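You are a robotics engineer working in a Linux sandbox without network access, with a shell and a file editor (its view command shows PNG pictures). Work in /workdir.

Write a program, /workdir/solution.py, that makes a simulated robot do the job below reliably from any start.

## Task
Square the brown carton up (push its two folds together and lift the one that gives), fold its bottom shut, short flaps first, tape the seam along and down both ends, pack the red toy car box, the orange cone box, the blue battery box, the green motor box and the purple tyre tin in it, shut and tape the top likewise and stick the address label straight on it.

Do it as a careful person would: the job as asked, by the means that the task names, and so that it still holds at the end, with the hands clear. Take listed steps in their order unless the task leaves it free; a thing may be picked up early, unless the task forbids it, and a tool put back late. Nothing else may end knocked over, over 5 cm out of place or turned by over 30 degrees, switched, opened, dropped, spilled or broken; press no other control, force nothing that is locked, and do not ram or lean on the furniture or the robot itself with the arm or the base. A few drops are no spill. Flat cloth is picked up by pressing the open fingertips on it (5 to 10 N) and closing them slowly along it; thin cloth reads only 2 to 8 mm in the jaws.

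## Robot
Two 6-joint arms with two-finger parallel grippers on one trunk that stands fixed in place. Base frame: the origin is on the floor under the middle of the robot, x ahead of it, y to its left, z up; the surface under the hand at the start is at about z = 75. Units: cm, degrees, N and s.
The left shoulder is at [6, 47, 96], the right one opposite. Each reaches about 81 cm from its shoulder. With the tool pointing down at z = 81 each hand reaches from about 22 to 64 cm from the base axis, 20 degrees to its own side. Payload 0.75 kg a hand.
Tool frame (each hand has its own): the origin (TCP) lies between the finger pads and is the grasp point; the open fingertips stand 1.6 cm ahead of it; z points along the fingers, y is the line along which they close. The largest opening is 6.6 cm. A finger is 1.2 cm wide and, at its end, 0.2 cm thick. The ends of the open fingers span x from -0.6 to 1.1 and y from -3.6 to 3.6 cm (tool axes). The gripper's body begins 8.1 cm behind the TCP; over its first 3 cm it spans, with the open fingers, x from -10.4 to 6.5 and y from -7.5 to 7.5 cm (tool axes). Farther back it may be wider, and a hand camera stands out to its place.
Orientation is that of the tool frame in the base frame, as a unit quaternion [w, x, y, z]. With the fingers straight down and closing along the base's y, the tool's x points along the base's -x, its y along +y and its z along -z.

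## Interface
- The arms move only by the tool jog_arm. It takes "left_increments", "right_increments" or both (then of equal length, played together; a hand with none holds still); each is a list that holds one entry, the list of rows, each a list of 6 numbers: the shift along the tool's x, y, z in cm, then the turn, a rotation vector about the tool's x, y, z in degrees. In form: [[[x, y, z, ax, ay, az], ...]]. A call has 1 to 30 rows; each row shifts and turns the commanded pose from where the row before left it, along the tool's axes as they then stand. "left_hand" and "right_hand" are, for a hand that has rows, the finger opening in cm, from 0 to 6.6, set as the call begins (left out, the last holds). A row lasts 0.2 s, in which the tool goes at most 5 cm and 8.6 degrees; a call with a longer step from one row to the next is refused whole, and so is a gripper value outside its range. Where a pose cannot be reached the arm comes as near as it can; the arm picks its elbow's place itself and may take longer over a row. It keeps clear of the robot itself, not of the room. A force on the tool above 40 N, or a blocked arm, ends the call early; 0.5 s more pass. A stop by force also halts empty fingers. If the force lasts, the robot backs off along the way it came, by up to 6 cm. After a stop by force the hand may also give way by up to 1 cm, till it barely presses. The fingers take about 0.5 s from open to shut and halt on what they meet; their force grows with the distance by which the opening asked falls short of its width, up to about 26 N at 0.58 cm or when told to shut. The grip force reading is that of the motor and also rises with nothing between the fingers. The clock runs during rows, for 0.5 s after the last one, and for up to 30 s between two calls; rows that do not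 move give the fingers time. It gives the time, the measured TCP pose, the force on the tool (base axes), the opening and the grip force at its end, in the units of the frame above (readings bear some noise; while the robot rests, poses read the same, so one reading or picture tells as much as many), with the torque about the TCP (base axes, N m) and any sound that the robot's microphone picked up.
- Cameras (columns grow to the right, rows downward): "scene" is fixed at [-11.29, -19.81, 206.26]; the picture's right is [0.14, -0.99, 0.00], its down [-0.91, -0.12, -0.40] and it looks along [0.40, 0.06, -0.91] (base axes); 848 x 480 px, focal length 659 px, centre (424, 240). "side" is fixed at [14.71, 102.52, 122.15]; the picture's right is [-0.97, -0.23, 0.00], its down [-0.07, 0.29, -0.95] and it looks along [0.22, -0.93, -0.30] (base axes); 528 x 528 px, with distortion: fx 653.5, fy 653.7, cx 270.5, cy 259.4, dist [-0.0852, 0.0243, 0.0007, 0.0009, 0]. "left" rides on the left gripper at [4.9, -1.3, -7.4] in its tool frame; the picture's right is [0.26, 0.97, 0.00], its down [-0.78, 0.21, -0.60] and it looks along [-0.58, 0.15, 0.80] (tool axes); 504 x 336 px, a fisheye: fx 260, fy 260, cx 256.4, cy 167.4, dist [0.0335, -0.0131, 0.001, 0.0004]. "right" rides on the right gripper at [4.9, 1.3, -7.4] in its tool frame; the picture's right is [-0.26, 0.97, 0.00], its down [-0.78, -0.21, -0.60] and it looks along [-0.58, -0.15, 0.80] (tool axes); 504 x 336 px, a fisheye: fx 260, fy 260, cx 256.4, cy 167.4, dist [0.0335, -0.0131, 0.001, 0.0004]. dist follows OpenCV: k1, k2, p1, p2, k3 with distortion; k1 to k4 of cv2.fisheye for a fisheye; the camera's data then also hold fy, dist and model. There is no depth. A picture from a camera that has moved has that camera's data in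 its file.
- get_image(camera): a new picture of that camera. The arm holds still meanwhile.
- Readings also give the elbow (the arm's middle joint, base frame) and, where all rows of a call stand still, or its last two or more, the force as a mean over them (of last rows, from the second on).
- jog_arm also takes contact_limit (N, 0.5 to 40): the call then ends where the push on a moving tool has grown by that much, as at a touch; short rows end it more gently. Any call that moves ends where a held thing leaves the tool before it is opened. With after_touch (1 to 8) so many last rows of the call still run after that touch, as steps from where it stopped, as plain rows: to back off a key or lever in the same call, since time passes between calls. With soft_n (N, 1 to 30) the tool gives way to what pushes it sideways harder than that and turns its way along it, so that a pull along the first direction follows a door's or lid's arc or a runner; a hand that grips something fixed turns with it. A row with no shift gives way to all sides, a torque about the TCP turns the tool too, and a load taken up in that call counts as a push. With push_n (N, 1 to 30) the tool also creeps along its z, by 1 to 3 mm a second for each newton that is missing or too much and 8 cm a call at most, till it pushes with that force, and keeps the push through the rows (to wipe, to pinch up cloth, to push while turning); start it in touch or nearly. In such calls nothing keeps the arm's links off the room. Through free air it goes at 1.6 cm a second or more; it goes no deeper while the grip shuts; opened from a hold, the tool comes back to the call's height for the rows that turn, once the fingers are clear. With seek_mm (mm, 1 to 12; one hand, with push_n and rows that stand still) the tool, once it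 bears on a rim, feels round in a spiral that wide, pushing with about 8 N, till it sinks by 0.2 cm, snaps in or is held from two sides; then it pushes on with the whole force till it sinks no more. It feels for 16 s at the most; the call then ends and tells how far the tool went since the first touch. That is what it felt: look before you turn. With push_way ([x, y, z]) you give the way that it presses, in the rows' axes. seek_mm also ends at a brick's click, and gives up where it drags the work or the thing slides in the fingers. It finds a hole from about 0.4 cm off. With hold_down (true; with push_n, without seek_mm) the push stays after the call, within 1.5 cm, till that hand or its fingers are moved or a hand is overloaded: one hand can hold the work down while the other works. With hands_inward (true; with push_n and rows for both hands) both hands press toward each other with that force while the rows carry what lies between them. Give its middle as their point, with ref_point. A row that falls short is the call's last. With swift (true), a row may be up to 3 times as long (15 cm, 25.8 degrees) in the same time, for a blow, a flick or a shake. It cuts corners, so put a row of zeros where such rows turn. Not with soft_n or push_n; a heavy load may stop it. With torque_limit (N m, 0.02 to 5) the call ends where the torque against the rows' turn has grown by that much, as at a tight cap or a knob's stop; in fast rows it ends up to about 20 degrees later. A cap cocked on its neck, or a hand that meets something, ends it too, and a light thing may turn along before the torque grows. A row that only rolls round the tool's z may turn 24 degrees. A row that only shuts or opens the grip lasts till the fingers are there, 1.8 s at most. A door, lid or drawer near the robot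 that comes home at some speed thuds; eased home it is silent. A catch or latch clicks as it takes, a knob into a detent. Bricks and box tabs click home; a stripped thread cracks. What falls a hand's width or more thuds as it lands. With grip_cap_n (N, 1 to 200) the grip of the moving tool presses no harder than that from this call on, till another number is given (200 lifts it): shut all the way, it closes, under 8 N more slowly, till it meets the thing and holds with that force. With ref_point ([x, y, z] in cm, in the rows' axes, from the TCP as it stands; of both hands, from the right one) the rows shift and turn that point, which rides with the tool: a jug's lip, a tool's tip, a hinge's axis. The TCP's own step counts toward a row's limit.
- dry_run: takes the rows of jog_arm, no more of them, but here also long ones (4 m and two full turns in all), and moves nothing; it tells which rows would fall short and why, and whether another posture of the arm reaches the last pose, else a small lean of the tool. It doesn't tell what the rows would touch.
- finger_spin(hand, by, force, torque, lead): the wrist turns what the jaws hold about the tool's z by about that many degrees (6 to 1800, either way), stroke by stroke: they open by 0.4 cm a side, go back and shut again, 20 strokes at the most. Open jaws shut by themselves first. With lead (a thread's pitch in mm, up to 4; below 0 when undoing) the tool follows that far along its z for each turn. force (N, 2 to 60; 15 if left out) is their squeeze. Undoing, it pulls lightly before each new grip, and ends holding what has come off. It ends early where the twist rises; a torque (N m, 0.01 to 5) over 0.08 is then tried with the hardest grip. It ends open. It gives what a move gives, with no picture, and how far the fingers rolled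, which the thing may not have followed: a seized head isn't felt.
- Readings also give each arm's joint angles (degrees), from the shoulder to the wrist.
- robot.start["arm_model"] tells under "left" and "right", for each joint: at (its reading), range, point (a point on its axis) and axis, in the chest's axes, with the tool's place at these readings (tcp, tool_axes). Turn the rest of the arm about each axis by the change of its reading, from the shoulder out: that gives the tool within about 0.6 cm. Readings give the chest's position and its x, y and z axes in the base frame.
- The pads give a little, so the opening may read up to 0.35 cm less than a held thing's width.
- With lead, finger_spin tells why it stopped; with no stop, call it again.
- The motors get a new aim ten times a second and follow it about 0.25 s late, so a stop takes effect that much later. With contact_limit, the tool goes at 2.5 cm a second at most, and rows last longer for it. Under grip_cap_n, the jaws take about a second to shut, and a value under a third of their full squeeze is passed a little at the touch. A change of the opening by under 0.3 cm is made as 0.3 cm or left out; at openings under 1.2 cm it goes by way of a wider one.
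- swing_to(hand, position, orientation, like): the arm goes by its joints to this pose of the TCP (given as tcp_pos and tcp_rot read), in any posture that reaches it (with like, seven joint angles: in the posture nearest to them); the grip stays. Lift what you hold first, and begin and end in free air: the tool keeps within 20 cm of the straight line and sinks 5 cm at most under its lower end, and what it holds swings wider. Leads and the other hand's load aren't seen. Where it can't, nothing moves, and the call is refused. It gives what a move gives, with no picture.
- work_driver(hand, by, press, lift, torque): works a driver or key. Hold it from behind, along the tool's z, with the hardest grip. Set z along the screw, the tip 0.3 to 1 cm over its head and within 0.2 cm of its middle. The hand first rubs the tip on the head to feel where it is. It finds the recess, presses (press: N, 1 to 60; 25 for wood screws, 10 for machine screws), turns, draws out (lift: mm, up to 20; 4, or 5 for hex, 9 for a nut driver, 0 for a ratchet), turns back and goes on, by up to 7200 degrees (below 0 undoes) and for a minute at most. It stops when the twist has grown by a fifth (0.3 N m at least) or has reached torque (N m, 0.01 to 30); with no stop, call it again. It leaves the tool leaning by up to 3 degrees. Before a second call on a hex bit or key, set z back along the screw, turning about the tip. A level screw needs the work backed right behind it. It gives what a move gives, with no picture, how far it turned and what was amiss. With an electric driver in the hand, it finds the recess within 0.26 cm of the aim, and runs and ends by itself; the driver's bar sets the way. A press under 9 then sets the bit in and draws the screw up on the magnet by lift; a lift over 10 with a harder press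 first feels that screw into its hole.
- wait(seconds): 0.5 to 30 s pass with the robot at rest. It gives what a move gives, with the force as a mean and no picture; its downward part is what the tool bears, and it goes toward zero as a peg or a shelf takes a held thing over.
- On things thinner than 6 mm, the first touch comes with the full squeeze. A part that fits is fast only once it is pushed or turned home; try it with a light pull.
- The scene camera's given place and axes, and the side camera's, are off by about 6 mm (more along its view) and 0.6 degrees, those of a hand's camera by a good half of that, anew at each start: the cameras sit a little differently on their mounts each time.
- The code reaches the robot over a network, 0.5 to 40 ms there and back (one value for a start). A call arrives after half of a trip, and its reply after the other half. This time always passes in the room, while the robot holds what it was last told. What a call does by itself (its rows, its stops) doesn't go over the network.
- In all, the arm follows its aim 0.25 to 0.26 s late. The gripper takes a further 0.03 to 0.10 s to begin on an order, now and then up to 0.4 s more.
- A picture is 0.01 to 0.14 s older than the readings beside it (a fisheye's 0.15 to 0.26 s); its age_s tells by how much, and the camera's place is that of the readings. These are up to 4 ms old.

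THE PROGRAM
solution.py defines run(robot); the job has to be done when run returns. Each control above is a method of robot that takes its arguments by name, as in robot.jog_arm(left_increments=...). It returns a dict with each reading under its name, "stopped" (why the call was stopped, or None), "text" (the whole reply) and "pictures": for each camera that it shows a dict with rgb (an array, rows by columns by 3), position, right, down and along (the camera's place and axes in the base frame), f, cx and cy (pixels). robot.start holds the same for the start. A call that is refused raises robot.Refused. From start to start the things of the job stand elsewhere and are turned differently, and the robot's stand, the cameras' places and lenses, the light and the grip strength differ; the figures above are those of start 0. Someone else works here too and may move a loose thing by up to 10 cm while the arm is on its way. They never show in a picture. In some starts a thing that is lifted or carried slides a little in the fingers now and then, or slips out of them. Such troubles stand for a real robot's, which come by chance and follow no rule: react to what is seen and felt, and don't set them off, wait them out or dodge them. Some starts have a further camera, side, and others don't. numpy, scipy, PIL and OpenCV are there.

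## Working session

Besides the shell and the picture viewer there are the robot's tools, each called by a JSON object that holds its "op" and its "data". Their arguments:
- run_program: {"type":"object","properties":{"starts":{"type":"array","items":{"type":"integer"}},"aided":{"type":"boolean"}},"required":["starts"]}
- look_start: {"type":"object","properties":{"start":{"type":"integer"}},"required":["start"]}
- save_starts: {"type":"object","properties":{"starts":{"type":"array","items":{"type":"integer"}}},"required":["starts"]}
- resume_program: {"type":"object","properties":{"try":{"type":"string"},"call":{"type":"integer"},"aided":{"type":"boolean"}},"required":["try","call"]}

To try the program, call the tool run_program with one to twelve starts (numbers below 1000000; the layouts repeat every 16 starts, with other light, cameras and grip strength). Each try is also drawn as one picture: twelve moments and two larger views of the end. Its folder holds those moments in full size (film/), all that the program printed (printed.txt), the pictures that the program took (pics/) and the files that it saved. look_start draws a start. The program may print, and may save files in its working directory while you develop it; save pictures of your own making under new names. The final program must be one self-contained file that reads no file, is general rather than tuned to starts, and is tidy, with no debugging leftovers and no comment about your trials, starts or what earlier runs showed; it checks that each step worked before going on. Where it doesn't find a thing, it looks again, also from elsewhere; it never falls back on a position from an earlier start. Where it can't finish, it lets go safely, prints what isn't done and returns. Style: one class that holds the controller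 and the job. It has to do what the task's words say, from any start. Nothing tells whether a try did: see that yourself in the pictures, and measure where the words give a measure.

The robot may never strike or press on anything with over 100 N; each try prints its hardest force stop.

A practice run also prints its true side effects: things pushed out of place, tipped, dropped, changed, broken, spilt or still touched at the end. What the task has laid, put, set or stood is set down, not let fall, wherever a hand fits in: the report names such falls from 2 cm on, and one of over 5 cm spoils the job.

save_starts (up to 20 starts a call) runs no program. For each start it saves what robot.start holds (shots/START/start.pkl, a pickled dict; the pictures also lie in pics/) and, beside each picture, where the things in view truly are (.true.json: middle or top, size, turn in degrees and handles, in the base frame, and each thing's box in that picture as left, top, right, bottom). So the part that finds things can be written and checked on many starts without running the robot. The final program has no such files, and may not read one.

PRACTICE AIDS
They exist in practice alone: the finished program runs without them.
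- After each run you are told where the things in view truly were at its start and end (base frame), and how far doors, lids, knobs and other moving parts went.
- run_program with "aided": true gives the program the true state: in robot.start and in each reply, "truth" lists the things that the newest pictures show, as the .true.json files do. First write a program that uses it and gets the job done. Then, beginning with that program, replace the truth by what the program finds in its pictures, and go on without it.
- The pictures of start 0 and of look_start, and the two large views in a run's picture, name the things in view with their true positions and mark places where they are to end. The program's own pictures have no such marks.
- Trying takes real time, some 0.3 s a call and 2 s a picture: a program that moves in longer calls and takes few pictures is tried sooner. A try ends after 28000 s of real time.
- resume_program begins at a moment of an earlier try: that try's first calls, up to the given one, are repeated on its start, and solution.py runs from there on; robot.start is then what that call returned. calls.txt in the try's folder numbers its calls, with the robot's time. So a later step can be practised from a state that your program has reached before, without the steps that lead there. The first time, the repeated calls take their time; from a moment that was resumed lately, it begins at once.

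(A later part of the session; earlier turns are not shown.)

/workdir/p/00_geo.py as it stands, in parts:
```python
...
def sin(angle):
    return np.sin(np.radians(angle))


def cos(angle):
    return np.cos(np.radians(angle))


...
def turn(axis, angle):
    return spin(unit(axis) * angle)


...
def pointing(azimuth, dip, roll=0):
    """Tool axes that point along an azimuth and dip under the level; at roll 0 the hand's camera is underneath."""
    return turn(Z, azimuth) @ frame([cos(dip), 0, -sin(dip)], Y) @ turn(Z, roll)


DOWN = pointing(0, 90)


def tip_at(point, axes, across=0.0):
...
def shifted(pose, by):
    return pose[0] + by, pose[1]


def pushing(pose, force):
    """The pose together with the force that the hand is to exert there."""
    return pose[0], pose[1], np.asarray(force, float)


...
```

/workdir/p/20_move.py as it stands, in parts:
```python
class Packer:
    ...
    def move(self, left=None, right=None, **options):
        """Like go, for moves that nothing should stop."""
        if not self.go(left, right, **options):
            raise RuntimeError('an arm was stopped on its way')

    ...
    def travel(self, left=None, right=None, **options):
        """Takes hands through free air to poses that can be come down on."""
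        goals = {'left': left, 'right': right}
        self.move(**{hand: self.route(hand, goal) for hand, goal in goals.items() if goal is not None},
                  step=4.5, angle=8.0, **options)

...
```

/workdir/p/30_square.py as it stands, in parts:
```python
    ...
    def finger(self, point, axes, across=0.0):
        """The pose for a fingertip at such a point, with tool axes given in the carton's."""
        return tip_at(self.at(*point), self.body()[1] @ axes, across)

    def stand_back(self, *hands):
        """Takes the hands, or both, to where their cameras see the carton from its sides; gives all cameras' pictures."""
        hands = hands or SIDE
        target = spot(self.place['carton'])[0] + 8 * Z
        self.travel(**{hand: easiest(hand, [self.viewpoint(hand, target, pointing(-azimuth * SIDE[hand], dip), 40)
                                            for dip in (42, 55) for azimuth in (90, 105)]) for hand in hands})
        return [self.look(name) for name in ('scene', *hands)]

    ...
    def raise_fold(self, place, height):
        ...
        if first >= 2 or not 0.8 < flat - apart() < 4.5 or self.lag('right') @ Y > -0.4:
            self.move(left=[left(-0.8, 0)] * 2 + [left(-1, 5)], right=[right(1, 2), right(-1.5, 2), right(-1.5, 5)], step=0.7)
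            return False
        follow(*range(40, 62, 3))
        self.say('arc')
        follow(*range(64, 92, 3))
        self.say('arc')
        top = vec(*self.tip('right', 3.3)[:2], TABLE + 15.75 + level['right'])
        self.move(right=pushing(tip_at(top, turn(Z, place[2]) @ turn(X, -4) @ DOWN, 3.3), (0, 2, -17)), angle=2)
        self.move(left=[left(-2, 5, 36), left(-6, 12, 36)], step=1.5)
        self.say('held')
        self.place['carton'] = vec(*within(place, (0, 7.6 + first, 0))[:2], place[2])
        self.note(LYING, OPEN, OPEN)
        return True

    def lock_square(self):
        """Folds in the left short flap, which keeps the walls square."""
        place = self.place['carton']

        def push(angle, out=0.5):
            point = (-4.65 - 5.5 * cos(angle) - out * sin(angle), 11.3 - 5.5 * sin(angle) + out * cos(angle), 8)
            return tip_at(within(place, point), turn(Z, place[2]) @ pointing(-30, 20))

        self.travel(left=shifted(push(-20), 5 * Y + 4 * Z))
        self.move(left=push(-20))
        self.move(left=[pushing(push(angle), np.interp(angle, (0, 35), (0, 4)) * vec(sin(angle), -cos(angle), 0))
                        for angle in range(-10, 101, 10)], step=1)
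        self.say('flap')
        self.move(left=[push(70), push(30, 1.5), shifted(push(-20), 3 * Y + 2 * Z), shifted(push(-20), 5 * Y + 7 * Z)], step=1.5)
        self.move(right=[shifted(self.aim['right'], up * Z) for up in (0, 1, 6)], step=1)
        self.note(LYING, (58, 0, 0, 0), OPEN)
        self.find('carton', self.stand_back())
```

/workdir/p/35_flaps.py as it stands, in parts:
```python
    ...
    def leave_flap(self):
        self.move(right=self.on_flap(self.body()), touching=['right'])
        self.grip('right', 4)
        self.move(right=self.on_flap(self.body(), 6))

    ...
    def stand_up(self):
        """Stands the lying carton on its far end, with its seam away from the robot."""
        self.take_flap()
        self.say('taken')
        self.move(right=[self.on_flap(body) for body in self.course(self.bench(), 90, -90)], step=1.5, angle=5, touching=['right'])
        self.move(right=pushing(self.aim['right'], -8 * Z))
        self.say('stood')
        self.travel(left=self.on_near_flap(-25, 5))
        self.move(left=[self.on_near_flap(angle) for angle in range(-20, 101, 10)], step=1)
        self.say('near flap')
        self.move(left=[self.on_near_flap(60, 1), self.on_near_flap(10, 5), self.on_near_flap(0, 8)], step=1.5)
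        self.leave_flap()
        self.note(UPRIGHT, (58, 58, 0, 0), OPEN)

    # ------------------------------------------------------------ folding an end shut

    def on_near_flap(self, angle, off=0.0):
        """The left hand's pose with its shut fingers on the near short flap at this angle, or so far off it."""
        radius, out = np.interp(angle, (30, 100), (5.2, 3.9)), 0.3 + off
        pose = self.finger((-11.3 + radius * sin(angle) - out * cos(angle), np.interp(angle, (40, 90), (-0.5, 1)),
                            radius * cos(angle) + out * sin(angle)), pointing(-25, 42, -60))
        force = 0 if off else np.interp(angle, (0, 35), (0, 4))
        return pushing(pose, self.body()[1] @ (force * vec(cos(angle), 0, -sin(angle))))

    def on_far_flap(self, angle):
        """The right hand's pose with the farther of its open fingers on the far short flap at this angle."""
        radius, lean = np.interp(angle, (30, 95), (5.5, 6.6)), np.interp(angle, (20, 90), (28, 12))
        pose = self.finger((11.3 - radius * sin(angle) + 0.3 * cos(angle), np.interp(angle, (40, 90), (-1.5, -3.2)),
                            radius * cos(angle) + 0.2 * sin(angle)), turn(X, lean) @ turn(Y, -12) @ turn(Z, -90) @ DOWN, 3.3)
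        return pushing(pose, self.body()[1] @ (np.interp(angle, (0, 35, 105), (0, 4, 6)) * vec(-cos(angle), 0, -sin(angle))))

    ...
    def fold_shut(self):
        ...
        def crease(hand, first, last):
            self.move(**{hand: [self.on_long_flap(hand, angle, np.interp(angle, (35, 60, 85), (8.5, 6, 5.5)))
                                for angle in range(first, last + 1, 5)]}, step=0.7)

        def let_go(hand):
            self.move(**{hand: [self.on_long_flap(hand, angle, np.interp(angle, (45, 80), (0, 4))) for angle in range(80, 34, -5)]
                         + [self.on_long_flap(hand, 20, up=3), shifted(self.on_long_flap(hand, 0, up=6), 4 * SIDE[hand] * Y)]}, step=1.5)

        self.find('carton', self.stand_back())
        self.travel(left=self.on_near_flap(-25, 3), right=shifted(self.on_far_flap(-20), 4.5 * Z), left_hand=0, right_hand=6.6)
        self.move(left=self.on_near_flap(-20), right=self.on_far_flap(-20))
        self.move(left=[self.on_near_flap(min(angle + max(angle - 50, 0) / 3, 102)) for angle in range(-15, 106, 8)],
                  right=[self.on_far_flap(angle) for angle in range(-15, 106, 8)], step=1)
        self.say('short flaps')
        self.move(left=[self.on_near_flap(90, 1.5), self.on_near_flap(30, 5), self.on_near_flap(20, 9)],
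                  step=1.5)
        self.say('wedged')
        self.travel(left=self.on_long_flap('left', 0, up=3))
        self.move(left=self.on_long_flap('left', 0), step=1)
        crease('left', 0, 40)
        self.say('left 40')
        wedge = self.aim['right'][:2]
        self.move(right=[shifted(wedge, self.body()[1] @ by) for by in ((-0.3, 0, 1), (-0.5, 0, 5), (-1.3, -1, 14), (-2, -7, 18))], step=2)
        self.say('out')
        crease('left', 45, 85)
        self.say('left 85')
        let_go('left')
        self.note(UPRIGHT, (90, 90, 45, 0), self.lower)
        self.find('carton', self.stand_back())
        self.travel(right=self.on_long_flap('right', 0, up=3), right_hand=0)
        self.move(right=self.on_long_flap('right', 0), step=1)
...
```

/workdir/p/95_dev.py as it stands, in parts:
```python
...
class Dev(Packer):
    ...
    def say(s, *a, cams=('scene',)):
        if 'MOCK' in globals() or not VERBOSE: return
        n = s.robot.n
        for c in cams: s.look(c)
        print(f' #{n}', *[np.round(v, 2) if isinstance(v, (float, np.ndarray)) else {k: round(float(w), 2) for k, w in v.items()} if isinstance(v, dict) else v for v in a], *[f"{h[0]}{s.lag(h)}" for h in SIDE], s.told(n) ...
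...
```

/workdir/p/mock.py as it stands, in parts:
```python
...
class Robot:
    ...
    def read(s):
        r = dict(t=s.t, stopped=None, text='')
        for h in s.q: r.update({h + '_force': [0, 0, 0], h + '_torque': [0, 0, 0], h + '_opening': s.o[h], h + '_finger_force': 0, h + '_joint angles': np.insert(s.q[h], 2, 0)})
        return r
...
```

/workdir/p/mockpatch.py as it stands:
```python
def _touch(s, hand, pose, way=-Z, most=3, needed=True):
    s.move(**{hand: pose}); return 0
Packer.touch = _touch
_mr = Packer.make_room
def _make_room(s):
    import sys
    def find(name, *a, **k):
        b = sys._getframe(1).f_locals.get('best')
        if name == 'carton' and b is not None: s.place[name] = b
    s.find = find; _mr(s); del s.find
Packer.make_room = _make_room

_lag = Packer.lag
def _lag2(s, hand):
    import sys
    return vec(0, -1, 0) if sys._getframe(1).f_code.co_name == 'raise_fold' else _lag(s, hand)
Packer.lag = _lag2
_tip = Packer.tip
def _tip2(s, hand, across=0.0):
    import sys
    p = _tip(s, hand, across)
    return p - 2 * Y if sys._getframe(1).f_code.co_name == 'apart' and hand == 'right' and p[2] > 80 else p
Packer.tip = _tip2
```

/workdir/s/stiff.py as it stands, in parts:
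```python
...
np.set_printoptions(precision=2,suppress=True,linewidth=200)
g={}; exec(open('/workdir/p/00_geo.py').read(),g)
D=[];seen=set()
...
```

{"op": "run_program", "data": {"starts": [0,11,12], "aided": true}}

```text
start 0: the program ran to its end; ended at 229 s after 116 calls; force stops 0; side effects: parcel right bottom is still touched; picture: runs/073_start0/film.png
truly, at the start (base frame, cm): brown carton middle [42.5, -19.2, 75.2], turned -86.0 degrees; red toy car box middle [32.7, 14.3, 77.2], turned -90.0 degrees; brown carton inside top [38.1, -19.5, 82.8], turned -86.0 degrees; orange cone box middle [40.1, 14.7, 77.0], turned -90.0 degrees; blue battery box middle [47.0, 11.5, 77.2], turned -90.0 degrees; green motor box middle [41.1, 3.5, 76.9], turned -90.0 degrees; purple tyre tin middle [33.1, 3.1, 77.2], turned -90.0 degrees; address label middle [62.0, 3.2, 82.5], turned -94.0 degrees; brown carton left bottom flap middle [33.8, -16.3, 75.8], turned to 0.0 degrees (shut 90.0, open 0.0); brown carton left wall middle [42.2, -15.7, 75.8], turned to 2.0 degrees (shut 90.0, open 0.0); brown carton front bottom flap middle [33.6, -19.9, 75.2], turned to 0.0 degrees (shut 90.0, open 0.0); brown carton left top flap middle [50.7, -15.0, 75.8], turned to 0.0 degrees (shut 90.0, open 0.0); brown carton front top flap middle [51.4, -18.5, 75.2], turned to 0.0 degrees (shut 90.0, open 0.0); brown carton back wall middle [43.7, -34.1, 76.1], turned to 178.0 degrees (shut 90.0, open 0.0); brown carton back bottom flap middle [34.8, -34.8, 76.1], turned to 0.0 degrees (shut 90.0, open 0.0); grey order tray middle [39.5, 9.5, 75.6], turned -90.0 degrees
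truly, at the end (base frame, cm): brown carton middle [48.6, -11.7, 87.6], turned -178.0 degrees; red toy car box middle [32.7, 14.3, 77.2], turned -90.0 degrees; brown carton inside top [48.9, -19.4, 92.1], turned -178.0 degrees; orange cone box middle [40.1, 14.7, 77.0], turned -90.0 degrees; blue battery box middle [47.0, 11.5, 77.2], turned -90.0 degrees; green motor box middle [41.1, 3.5, 76.9], turned -90.0 degrees; purple tyre tin middle [33.1, 3.1, 77.2], turned -90.0 degrees; address label middle [62.0, 3.2, 82.5], turned -94.0 degrees; brown carton right bottom flap middle [34.7, -19.2, 96.1], turned to 1.6 degrees (shut 90.0, open 0.0); brown carton left bottom flap middle [55.1, -17.8, 95.6], turned to 29.8 degrees (shut 90.0, open 0.0); brown carton right wall middle [34.5, -19.1, 87.6], turned to 65.0 degrees (shut 90.0, open 0.0); brown carton left wall middle [56.9, -18.5, 87.6], turned to 65.0 degrees (shut 90.0, open 0.0); brown carton back bottom flap middle [42.8, -26.0, 96.5], turned to -0.6 degrees (shut 90.0, open 0.0); brown carton front bottom flap middle [48.6, -10.9, 96.5], turned to -11.7 degrees (shut 90.0, open 0.0); brown carton back wall middle [42.8, -25.9, 87.6], turned to 115.0 degrees (shut 90.0, open 0.0); brown carton right top flap middle [34.6, -19.1, 79.2], turned to -0.0 degrees (shut 90.0, open 0.0)
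truly, parts that move: brown carton left bottom flap turns from 90 (shut) to 0 (open) degrees: 0 at the start, 0 to 97.4 on the way, 29.8 at the end; brown carton left wall turns from 90 (shut) to 0 (open) degrees: 2 at the start, 2 to 91.1 on the way, 65 at the end; brown carton front bottom flap turns from 90 (shut) to 0 (open) degrees: 0 at the start, -13.7 to 0.1 on the way, -11.7 at the end; brown carton left top flap turns from 90 (shut) to 0 (open) degrees: 0 at the start, 0 to 0 on the way, 0 at the end; brown carton front top flap turns from 90 (shut) to 0 (open) degrees: 0 at the start, 0 to 0.7 on the way, 0.7 at the end; brown carton back wall turns from 90 (shut) to 0 (open) degrees: 178 at the start, 88.9 to 178 on the way, 115 at the end; brown carton back bottom flap turns from 90 (shut) to 0 (open) degrees: 0 at the start, -2.9 to 0.8 on the way, -0.6 at the end; reverse button slides from 0 (shut) to 2 (open) mm: -0 at the start, -0 to -0 on the way, -0 at the end
== get_bearings #45 t=92
 #49 found tape gun [ 47.3 -50.2  -7.4] 0.4 
 #49 found carton [ 42.7 -26.8   4.9] 0.3 C[42.5, -19.2, 75.2] -86.0 t0 
 #57 found tape gun [ 47.3 -50.3  -7.6] 0.1 
 #57 found carton [ 42.4 -25.   -0.7] 1.8 C[42.9, -17.3, 75.2] -91.0 t0 rw=2
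 #68 at folds {'left': -0.05, 'right': -0.2} 0.75 37.39 l[0.5 0.1 0.4] r[ 0.5 -0.8  0.1] C[43.0, -16.7, 75.3] -91.0 t0 lw=2 rw=2
 #70 pushed -0.47 l[1.  0.9 0.3] r[ 0.6 -2.   0. ] C[43.4, -16.7, 75.2] -91.0 t0 lw=16 rw=16
 #72 pushed -1.88 l[1.  0.9 0.3] r[ 0.7 -1.4  0.7] C[43.4, -16.7, 75.3] -91.0 t0 lw=38 rw=38
 #74 arc l[0.9 0.6 0.1] r[ 0.9 -1.3  1. ] C[43.4, -16.7, 75.3] -91.0 t1 lw=60 rw=60
 #76 arc l[ 0.3  0.6 -0.7] r[ 0.8 -0.3  1.3] C[43.0, -16.3, 75.2] -89.0 t0 lw=90 rw=90
 #79 held l[ 0.1  0.1 -0.5] r[ 0.   0.3 -0.2] C[43.0, -16.3, 75.2] -89.0 t0 lw=91 rw=91
== square_up #80 t=147
 #83 flap l[-0.2 -0.1 -0.1] r[ 0.1  0.3 -0.1] C[43.1, -16.3, 75.2] -89.0 t0 bb=-3 lb=97 lw=90 rw=90
 #92 found carton [ 42.7 -17.5  -1.5] 0.9 C[43.1, -16.0, 75.3] -89.0 t1 lb=48 lw=84 rw=84
== lock_square #92 t=171
 #96 taken l[0.3 0.  0.7] r[0.1 0.  0. ] C[43.2, -16.1, 75.3] -90.0 t1 fb=-2 lb=48 lw=84 rw=84
 #100 stood l[0.2 0.  0.9] r[ 0.1  0.  -0.3] C[43.4, -8.7, 87.6] 176.0 t90 fb=-3 lb=48 lw=84 rw=84
 #103 near flap l[-0.2 -0.  -1.3] r[ 0.1 -0.1 -0.3] C[48.7, -10.8, 87.6] 176.0 t90 fb=-14 lb=31 rb=1 rw=62
== stand_up #108 t=213
 #114 found carton [ 47.9 -17.2  -4.3] 7.0 C[48.1, -10.4, 87.6] 176.0 t90 fb=-12 rb=1
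FAIL fold_shut 116 the left hand cannot reach [ 36. -16.  99.]

start 11: the program ran to its end; ended at 206 s after 104 calls; force stops 1, the hardest at 44 N; side effects: parcel left bottom is still touched; parcel right bottom is still touched; parcel back bottom is still touched; parcel front bottom is still touched; picture: runs/073_start11/film.png
truly, at the start (base frame, cm): brown carton middle [41.1, -3.0, 75.2], turned -92.0 degrees; red toy car box middle [27.7, 29.3, 77.2], turned -90.0 degrees; brown carton inside top [36.6, -2.9, 82.8], turned -92.0 degrees; orange cone box middle [35.1, 29.7, 77.0], turned -90.0 degrees; blue battery box middle [42.0, 26.5, 77.2], turned -90.0 degrees; green motor box middle [36.1, 18.5, 76.9], turned -90.0 degrees; purple tyre tin middle [28.1, 18.1, 77.2], turned -90.0 degrees; address label middle [53.8, 17.8, 82.5], turned -86.0 degrees; grey order tray middle [34.5, 24.5, 75.6], turned -90.0 degrees; brown carton left bottom flap middle [32.7, 0.8, 75.8], turned to 0.0 degrees (shut 90.0, open 0.0); brown carton front bottom flap middle [32.2, -2.7, 75.2], turned to 0.0 degrees (shut 90.0, open 0.0); brown carton left wall middle [41.2, 0.5, 75.8], turned to 2.0 degrees (shut 90.0, open 0.0); label feeder middle [56.4, 18.0, 78.7], turned -86.0 degrees; remote control middle [56.2, 44.0, 76.3], turned -86.0 degrees; brown carton back bottom flap middle [31.8, -17.7, 76.1], turned to 0.0 degrees (shut 90.0, open 0.0); brown carton left top flap middle [49.7, 0.2, 75.8], turned to 0.0 degrees (shut 90.0, open 0.0)
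truly, at the end (base frame, cm): brown carton middle [44.8, -11.9, 87.6], turned -160.0 degrees; red toy car box middle [27.7, 29.3, 77.2], turned -90.0 degrees; brown carton inside top [47.3, -19.1, 92.1], turned -160.0 degrees; orange cone box middle [35.1, 29.7, 77.0], turned -90.0 degrees; blue battery box middle [42.0, 26.5, 77.2], turned -90.0 degrees; green motor box middle [36.1, 18.5, 76.9], turned -90.0 degrees; purple tyre tin middle [28.1, 18.1, 77.2], turned -90.0 degrees; address label middle [53.8, 17.8, 82.5], turned -86.0 degrees; brown carton left bottom flap middle [48.9, -12.9, 95.5], turned to 32.4 degrees (shut 90.0, open 0.0); brown carton right bottom flap middle [29.6, -21.4, 96.1], turned to 1.8 degrees (shut 90.0, open 0.0); brown carton back bottom flap middle [35.3, -24.1, 96.5], turned to -6.8 degrees (shut 90.0, open 0.0); brown carton front bottom flap middle [44.0, -9.9, 95.9], turned to -33.8 degrees (shut 90.0, open 0.0); brown carton left wall middle [50.5, -14.2, 87.7], turned to 29.9 degrees (shut 90.0, open 0.0); brown carton right wall middle [29.5, -21.4, 87.6], turned to 29.9 degrees (shut 90.0, open 0.0); brown carton back wall middle [35.2, -23.7, 87.7], turned to 150.0 degrees (shut 90.0, open 0.0); brown carton right top flap middle [29.5, -21.4, 79.2], turned to -0.0 degrees (shut 90.0, open 0.0)
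truly, parts that move: brown carton left bottom flap turns from 90 (shut) to 0 (open) degrees: 0 at the start, 0 to 97.6 on the way, 32.4 at the end; brown carton front bottom flap turns from 90 (shut) to 0 (open) degrees: 0 at the start, -33.8 to 0.1 on the way, -33.8 at the end; brown carton left wall turns from 90 (shut) to 0 (open) degrees: 2 at the start, 2 to 91 on the way, 29.9 at the end; brown carton back bottom flap turns from 90 (shut) to 0 (open) degrees: 0 at the start, -6.8 to 1.5 on the way, -6.8 at the end; brown carton left top flap turns from 90 (shut) to 0 (open) degrees: 0 at the start, 0 to 0 on the way, 0 at the end; brown carton right bottom flap turns from 90 (shut) to 0 (open) degrees: -0 at the start, -0 to 1.9 on the way, 1.8 at the end; brown carton right wall turns from 90 (shut) to 0 (open) degrees: 2 at the start, 2 to 91 on the way, 29.9 at the end; brown carton back wall turns from 90 (shut) to 0 (open) degrees: 178 at the start, 89.1 to 178 on the way, 150 at the end
== get_bearings #40 t=81
 #44 found tape gun [ 46.6 -38.4   7.4] 0.1 
 #44 found carton [ 41.4 -10.   -0.7] 0.2 C[41.1, -3.0, 75.2] -92.0 t0 rw=2
 #54 at folds {'left': 0.52, 'right': -0.09} 0.68 37.38 l[0.3 0.1 0.4] r[ 0.2 -0.8 -0. ] C[41.2, -2.5, 75.2] -92.0 t0 lw=2 rw=2
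 #56 pushed -0.33 l[0.5 0.9 0.4] r[ 0.4 -2.1 -0.7] C[41.5, -2.4, 75.2] -92.0 t0 lw=14 rw=14
 #58 pushed -1.84 l[0.5 0.9 0.3] r[ 0.7 -1.5  0.3] C[41.6, -2.4, 75.3] -91.0 t0 lw=37 rw=37
 #60 arc l[0.5 0.6 0.2] r[ 0.8 -1.   1.2] C[41.6, -2.3, 75.3] -91.0 t1 lw=61 rw=61
 #62 arc l[-0.2  0.6 -0.7] r[ 0.7 -0.3  1.4] C[41.2, -2.0, 75.2] -89.0 t0 lw=90 rw=90
 #65 held l[-0.2  0.1 -0.6] r[-0.   0.2 -0.1] C[41.2, -2.0, 75.2] -89.0 t0 lw=91 rw=91
== square_up #66 t=120
 #69 flap l[-0.1  0.   0.1] r[ 0.1  0.1 -0.2] C[41.4, -1.9, 75.2] -89.0 t0 lb=98 lw=90 rw=90
 #79 found carton [41.5 -2.5 -2.4] 0.8 C[41.4, -1.8, 75.3] -90.0 t1 lb=48 lw=85 rw=85
== lock_square #79 t=146
 #83 taken l[0.3 0.  0.7] r[-0.   0.1 -0. ] C[41.4, -1.8, 75.2] -90.0 t1 bb=2 fb=-2 lb=48 lw=85 rw=85
 #87 stood l[ 0.4 -0.   0.8] r[0.2 0.1 0.1] C[42.5, -5.1, 87.6] 175.0 t90 fb=-4 lb=48 lw=83 rw=83
 #90 near flap l[-0.2  0.3 -0.7] r[0.3 0.  0.1] C[47.8, -7.3, 87.6] 175.0 t90 fb=-14 lb=30 rb=2 rw=61
== stand_up #95 t=186
 #101 found carton [ 45.8 -13.7  -1.5] 5.1 C[47.0, -6.8, 87.6] 175.0 t90 fb=-12
   STOP 104 stopped in row 15 (right hand): the force on the tool passed
FAIL fold_shut 104 an arm was stopped on its way

start 12: the program ran to its end; ended at 210 s after 109 calls; force stops 0; side effects: none; picture: runs/073_start12/film.png
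truly, at the start (base frame, cm): red toy car box middle [42.7, 24.3, 77.2], turned -90.0 degrees; brown carton inside top [47.1, -11.0, 82.8], turned -95.0 degrees; orange cone box middle [50.1, 24.7, 77.0], turned -90.0 degrees; blue battery box middle [57.0, 21.5, 77.2], turned -90.0 degrees; green motor box middle [51.1, 13.5, 76.9], turned -90.0 degrees; purple tyre tin middle [43.1, 13.1, 77.2], turned -90.0 degrees; address label middle [68.2, 12.8, 82.5], turned -85.0 degrees; brown carton left bottom flap middle [43.4, -7.2, 75.8], turned to 0.0 degrees (shut 90.0, open 0.0); brown carton front bottom flap middle [42.7, -10.7, 75.2], turned to 0.0 degrees (shut 90.0, open 0.0); brown carton back bottom flap middle [41.5, -25.6, 76.1], turned to 0.0 degrees (shut 90.0, open 0.0); grey order tray middle [49.5, 19.5, 75.6], turned -90.0 degrees; brown carton right bottom flap middle [41.6, -29.1, 75.4], turned to -0.0 degrees (shut 90.0, open 0.0); brown carton left wall middle [51.8, -7.9, 75.8], turned to 2.0 degrees (shut 90.0, open 0.0); brown carton back wall middle [50.4, -26.3, 76.1], turned to 178.0 degrees (shut 90.0, open 0.0); brown carton right wall middle [50.1, -29.8, 75.4], turned to 2.0 degrees (shut 90.0, open 0.0)
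truly, at the end (base frame, cm): brown carton middle [51.0, -6.4, 87.6], turned 176.0 degrees; red toy car box middle [42.7, 24.3, 77.2], turned -90.0 degrees; brown carton inside top [50.5, -14.1, 92.1], turned 176.0 degrees; orange cone box middle [50.1, 24.7, 77.0], turned -90.0 degrees; blue battery box middle [57.0, 21.5, 77.2], turned -90.0 degrees; green motor box middle [51.1, 13.5, 76.9], turned -90.0 degrees; purple tyre tin middle [43.1, 13.1, 77.2], turned -90.0 degrees; address label middle [68.2, 12.8, 82.5], turned -85.0 degrees; grey order tray middle [49.5, 19.5, 75.6], turned -90.0 degrees; brown carton back bottom flap middle [43.4, -19.8, 96.5], turned to -0.6 degrees (shut 90.0, open 0.0); red tape gun middle [53.4, -45.0, 77.9], turned -9.0 degrees; brown carton back wall middle [43.4, -19.8, 87.6], turned to 116.5 degrees (shut 90.0, open 0.0); brown carton front bottom flap middle [51.0, -5.7, 96.5], turned to -11.4 degrees (shut 90.0, open 0.0); brown carton back top flap middle [43.4, -19.8, 78.8], turned to -0.3 degrees (shut 90.0, open 0.0); brown carton right bottom flap middle [36.1, -12.3, 96.1], turned to 1.4 degrees (shut 90.0, open 0.0); brown carton right wall middle [36.0, -12.3, 87.6], turned to 63.5 degrees (shut 90.0, open 0.0)
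truly, parts that move: brown carton left bottom flap turns from 90 (shut) to 0 (open) degrees: 0 at the start, 0 to 82.2 on the way, 27.8 at the end; brown carton front bottom flap turns from 90 (shut) to 0 (open) degrees: 0 at the start, -12.3 to 0.1 on the way, -11.4 at the end; brown carton back bottom flap turns from 90 (shut) to 0 (open) degrees: 0 at the start, -1.5 to 2.7 on the way, -0.6 at the end; brown carton right bottom flap turns from 90 (shut) to 0 (open) degrees: -0 at the start, -0 to 1.4 on the way, 1.4 at the end; brown carton left wall turns from 90 (shut) to 0 (open) degrees: 2 at the start, 2 to 89.2 on the way, 63.5 at the end; brown carton back wall turns from 90 (shut) to 0 (open) degrees: 178 at the start, 90.8 to 178 on the way, 116.5 at the end; brown carton right wall turns from 90 (shut) to 0 (open) degrees: 2 at the start, 2 to 89.2 on the way, 63.5 at the end; brown carton left top flap turns from 90 (shut) to 0 (open) degrees: 0 at the start, 0 to 0 on the way, 0 at the end
== get_bearings #40 t=82
 #44 found tape gun [ 57.5 -44.6 -10.2] 0.2 
 #44 found carton [ 51.2 -19.   -4.4] 0.1 C[51.6, -11.4, 75.2] -95.0 t0 rw=2
 #52 found tape gun [ 57.4 -44.6 -10.2] 0.1 
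 #52 found carton [ 47.4 -17.2  -1.4] 4.2 C[47.5, -9.6, 75.2] -91.0 t0 rw=2
 #63 at folds {'left': -0.2, 'right': -0.02} 0.76 37.41 l[0.2 0.2 0.3] r[ 0.6 -0.8  0.1] C[47.4, -9.0, 75.3] -91.0 t0 lw=2 rw=2
 #65 pushed -0.35 l[0.8 1.1 0.2] r[ 0.8 -2.  -0.1] C[47.7, -9.0, 75.2] -91.0 t0 lw=16 rw=16
 #67 pushed -1.61 l[0.9 1.  0.2] r[ 0.9 -1.5  0.5] C[47.8, -9.0, 75.3] -91.0 t0 lw=37 rw=37
 #69 arc l[0.7 0.6 0.1] r[ 1.  -1.2  1.1] C[47.7, -9.0, 75.3] -91.0 t1 lw=60 rw=60
 #71 arc l[ 0.5  0.7 -0.2] r[ 0.9 -0.6  1.3] C[47.4, -8.4, 75.2] -89.0 t0 lw=88 rw=88
 #74 held l[-0.  -0.1  0. ] r[ 0.   0.2 -0.2] C[47.4, -8.5, 75.2] -89.0 t0 lw=89 rw=89
== square_up #75 t=136
 #78 flap l[-0.  -0.1 -0. ] r[ 0.6 -0.2 -0.2] C[48.7, -8.8, 75.2] -95.0 t0 lb=82 lw=87 rw=87
 #87 found carton [ 48.5 -10.3  -6.3] 1.7 C[48.6, -8.6, 75.4] -96.0 t1 lb=40 lw=83 rw=83
== lock_square #87 t=162
 #91 taken l[ 0.2  0.1 -0.1] r[ 0.1  0.1 -0.1] C[48.6, -8.6, 75.3] -96.0 t1 bb=3 fb=-3 lb=40 lw=83 rw=83
 #95 stood l[ 0.2  0.1 -0.2] r[0.1 0.  0.1] C[46.4, -4.7, 87.6] 176.0 t90 fb=-4 lb=40 lw=82 rw=82
 #98 near flap l[-0.1  0.2 -1.2] r[0.1 0.  0.1] C[51.0, -6.5, 87.6] 176.0 t90 fb=-12 lb=29 lw=63 rb=1 rw=63
== stand_up #103 t=202
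 #109 found carton [ 48.8 -14.8  83.7] 5.6 C[51.0, -6.4, 87.6] 176.0 t90 fb=-11 rb=1 rw=64
FAIL fold_shut 109 the left hand cannot reach [ 47. -32.  97.]
```

```bash
cd /workdir; python - <<'E'
f='p/35_flaps.py'; s=open(f).read()
a=s.index("        self.move(right=pushing(self.aim['right'], -8 * Z))"); b=s.index("    # ------------------------------------------------------------ folding an end shut")
s=s[:a]+"""        self.leave_flap()

"""+s[b:]
a=s.index("        self.find('carton', self.stand_back())\n        self.travel(left=self.on_near_flap(-25"); b=s.index("        self.say('short flaps')")
s=s[:a]+"""        self.find('carton', self.stand_back())
        near = [self.on_near_flap(min(angle + max(angle - 50, 0) / 3, 102)) for angle in range(-15, 106, 8)]
        far = [self.on_far_flap(angle) for angle in range(-15, 106, 8)]
        if self.upper[0]:       # the far flap is creased and would not bear against the near one, so the wall is backed
            behind = [self.finger((11.3 + out, 0, high), turn(X, 14) @ WEDGE, 3.3) for out, high in ((1, 7), (1, -1.2), (0.2, -1.2))]
            self.travel(left=self.on_near_flap(-25, 3), right=behind[0], left_hand=0, right_hand=6.6)
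            self.move(left=near[0], right=behind[1:], step=1.5)
            self.say('backed')
            self.move(left=near, step=1)
            self.say('near')
            self.move(right=[behind[1], self.on_far_flap(0)] + far[6:], step=1)
        else:
            self.travel(left=self.on_near_flap(-25, 3), right=shifted(far[0], 4.5 * Z), left_hand=0, right_hand=6.6)
            self.move(left=near, right=far, step=1)
"""+s[b:]
s=s.replace("turn(X, lean) @ turn(Y, -12) @ turn(Z, -90) @ DOWN, 3.3)","turn(X, lean) @ WEDGE, 3.3)")
open(f,'w').write(s)
f='p/00_geo.py'; s=open(f).read()
s=s.replace("DOWN = pointing(0, 90)\n","DOWN = pointing(0, 90)\nWEDGE = pointing(0, 78, 90)\n")
open(f,'w').write(s)
f='p/30_square.py'; s=open(f).read()
s=s.replace("(0, 2, -17)","(0, 2, -21)").replace("-4.65 - 5.5 * cos(angle)","-4.65 - 6.2 * cos(angle)").replace("11.3 - 5.5 * sin(angle)","11.3 - 6.2 * sin(angle)").replace("range(-10, 101, 10)], step=1)\n        self.say('flap')","range(-15, 106, 10)], step=1)\n        self.say('flap')").replace("(58, 0, 0, 0)","(52, 0, 0, 0)")
open(f,'w').write(s)
E
python - <<'E'
exec(open('/workdir/p/00_geo.py').read())
print(np.round(WEDGE - turn(Y, -12) @ turn(Z, -90) @ DOWN,3))
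E
p/b; python p/mock.py 0 11 12 15
```

```text
[[-0.  0.  0.]
 [ 0.  0.  0.]
 [ 0.  0. -0.]]
park           lim=((19.0,r,4,12),11) arms=((11.3,12),15) room=((14.6,l,12,tabl),11) speed=((-7.2,r,12),11)
square_up      lim=((13.4,l,1,779),15) arms=((13.9,810),11) room=((0.0,r,758,top),12) speed=((-10.0,r,747),11)
lock_square    lim=((5.4,l,5,830),11) arms=((7.3,827),11) room=((0.4,l,826,plat),11) speed=((-10.2,l,833),0)
stand_up       lim=((25.5,r,2,843),15) arms=((18.8,871),15) room=((0.8,r,844,plat),11) speed=((-11.6,r,871),15)
fold_shut      lim=((17.2,l,4,901),0) arms=((1.5,901),0) room=((3.3,r,913,tabl),11) speed=((-11.0,l,913),12)
time 179
```

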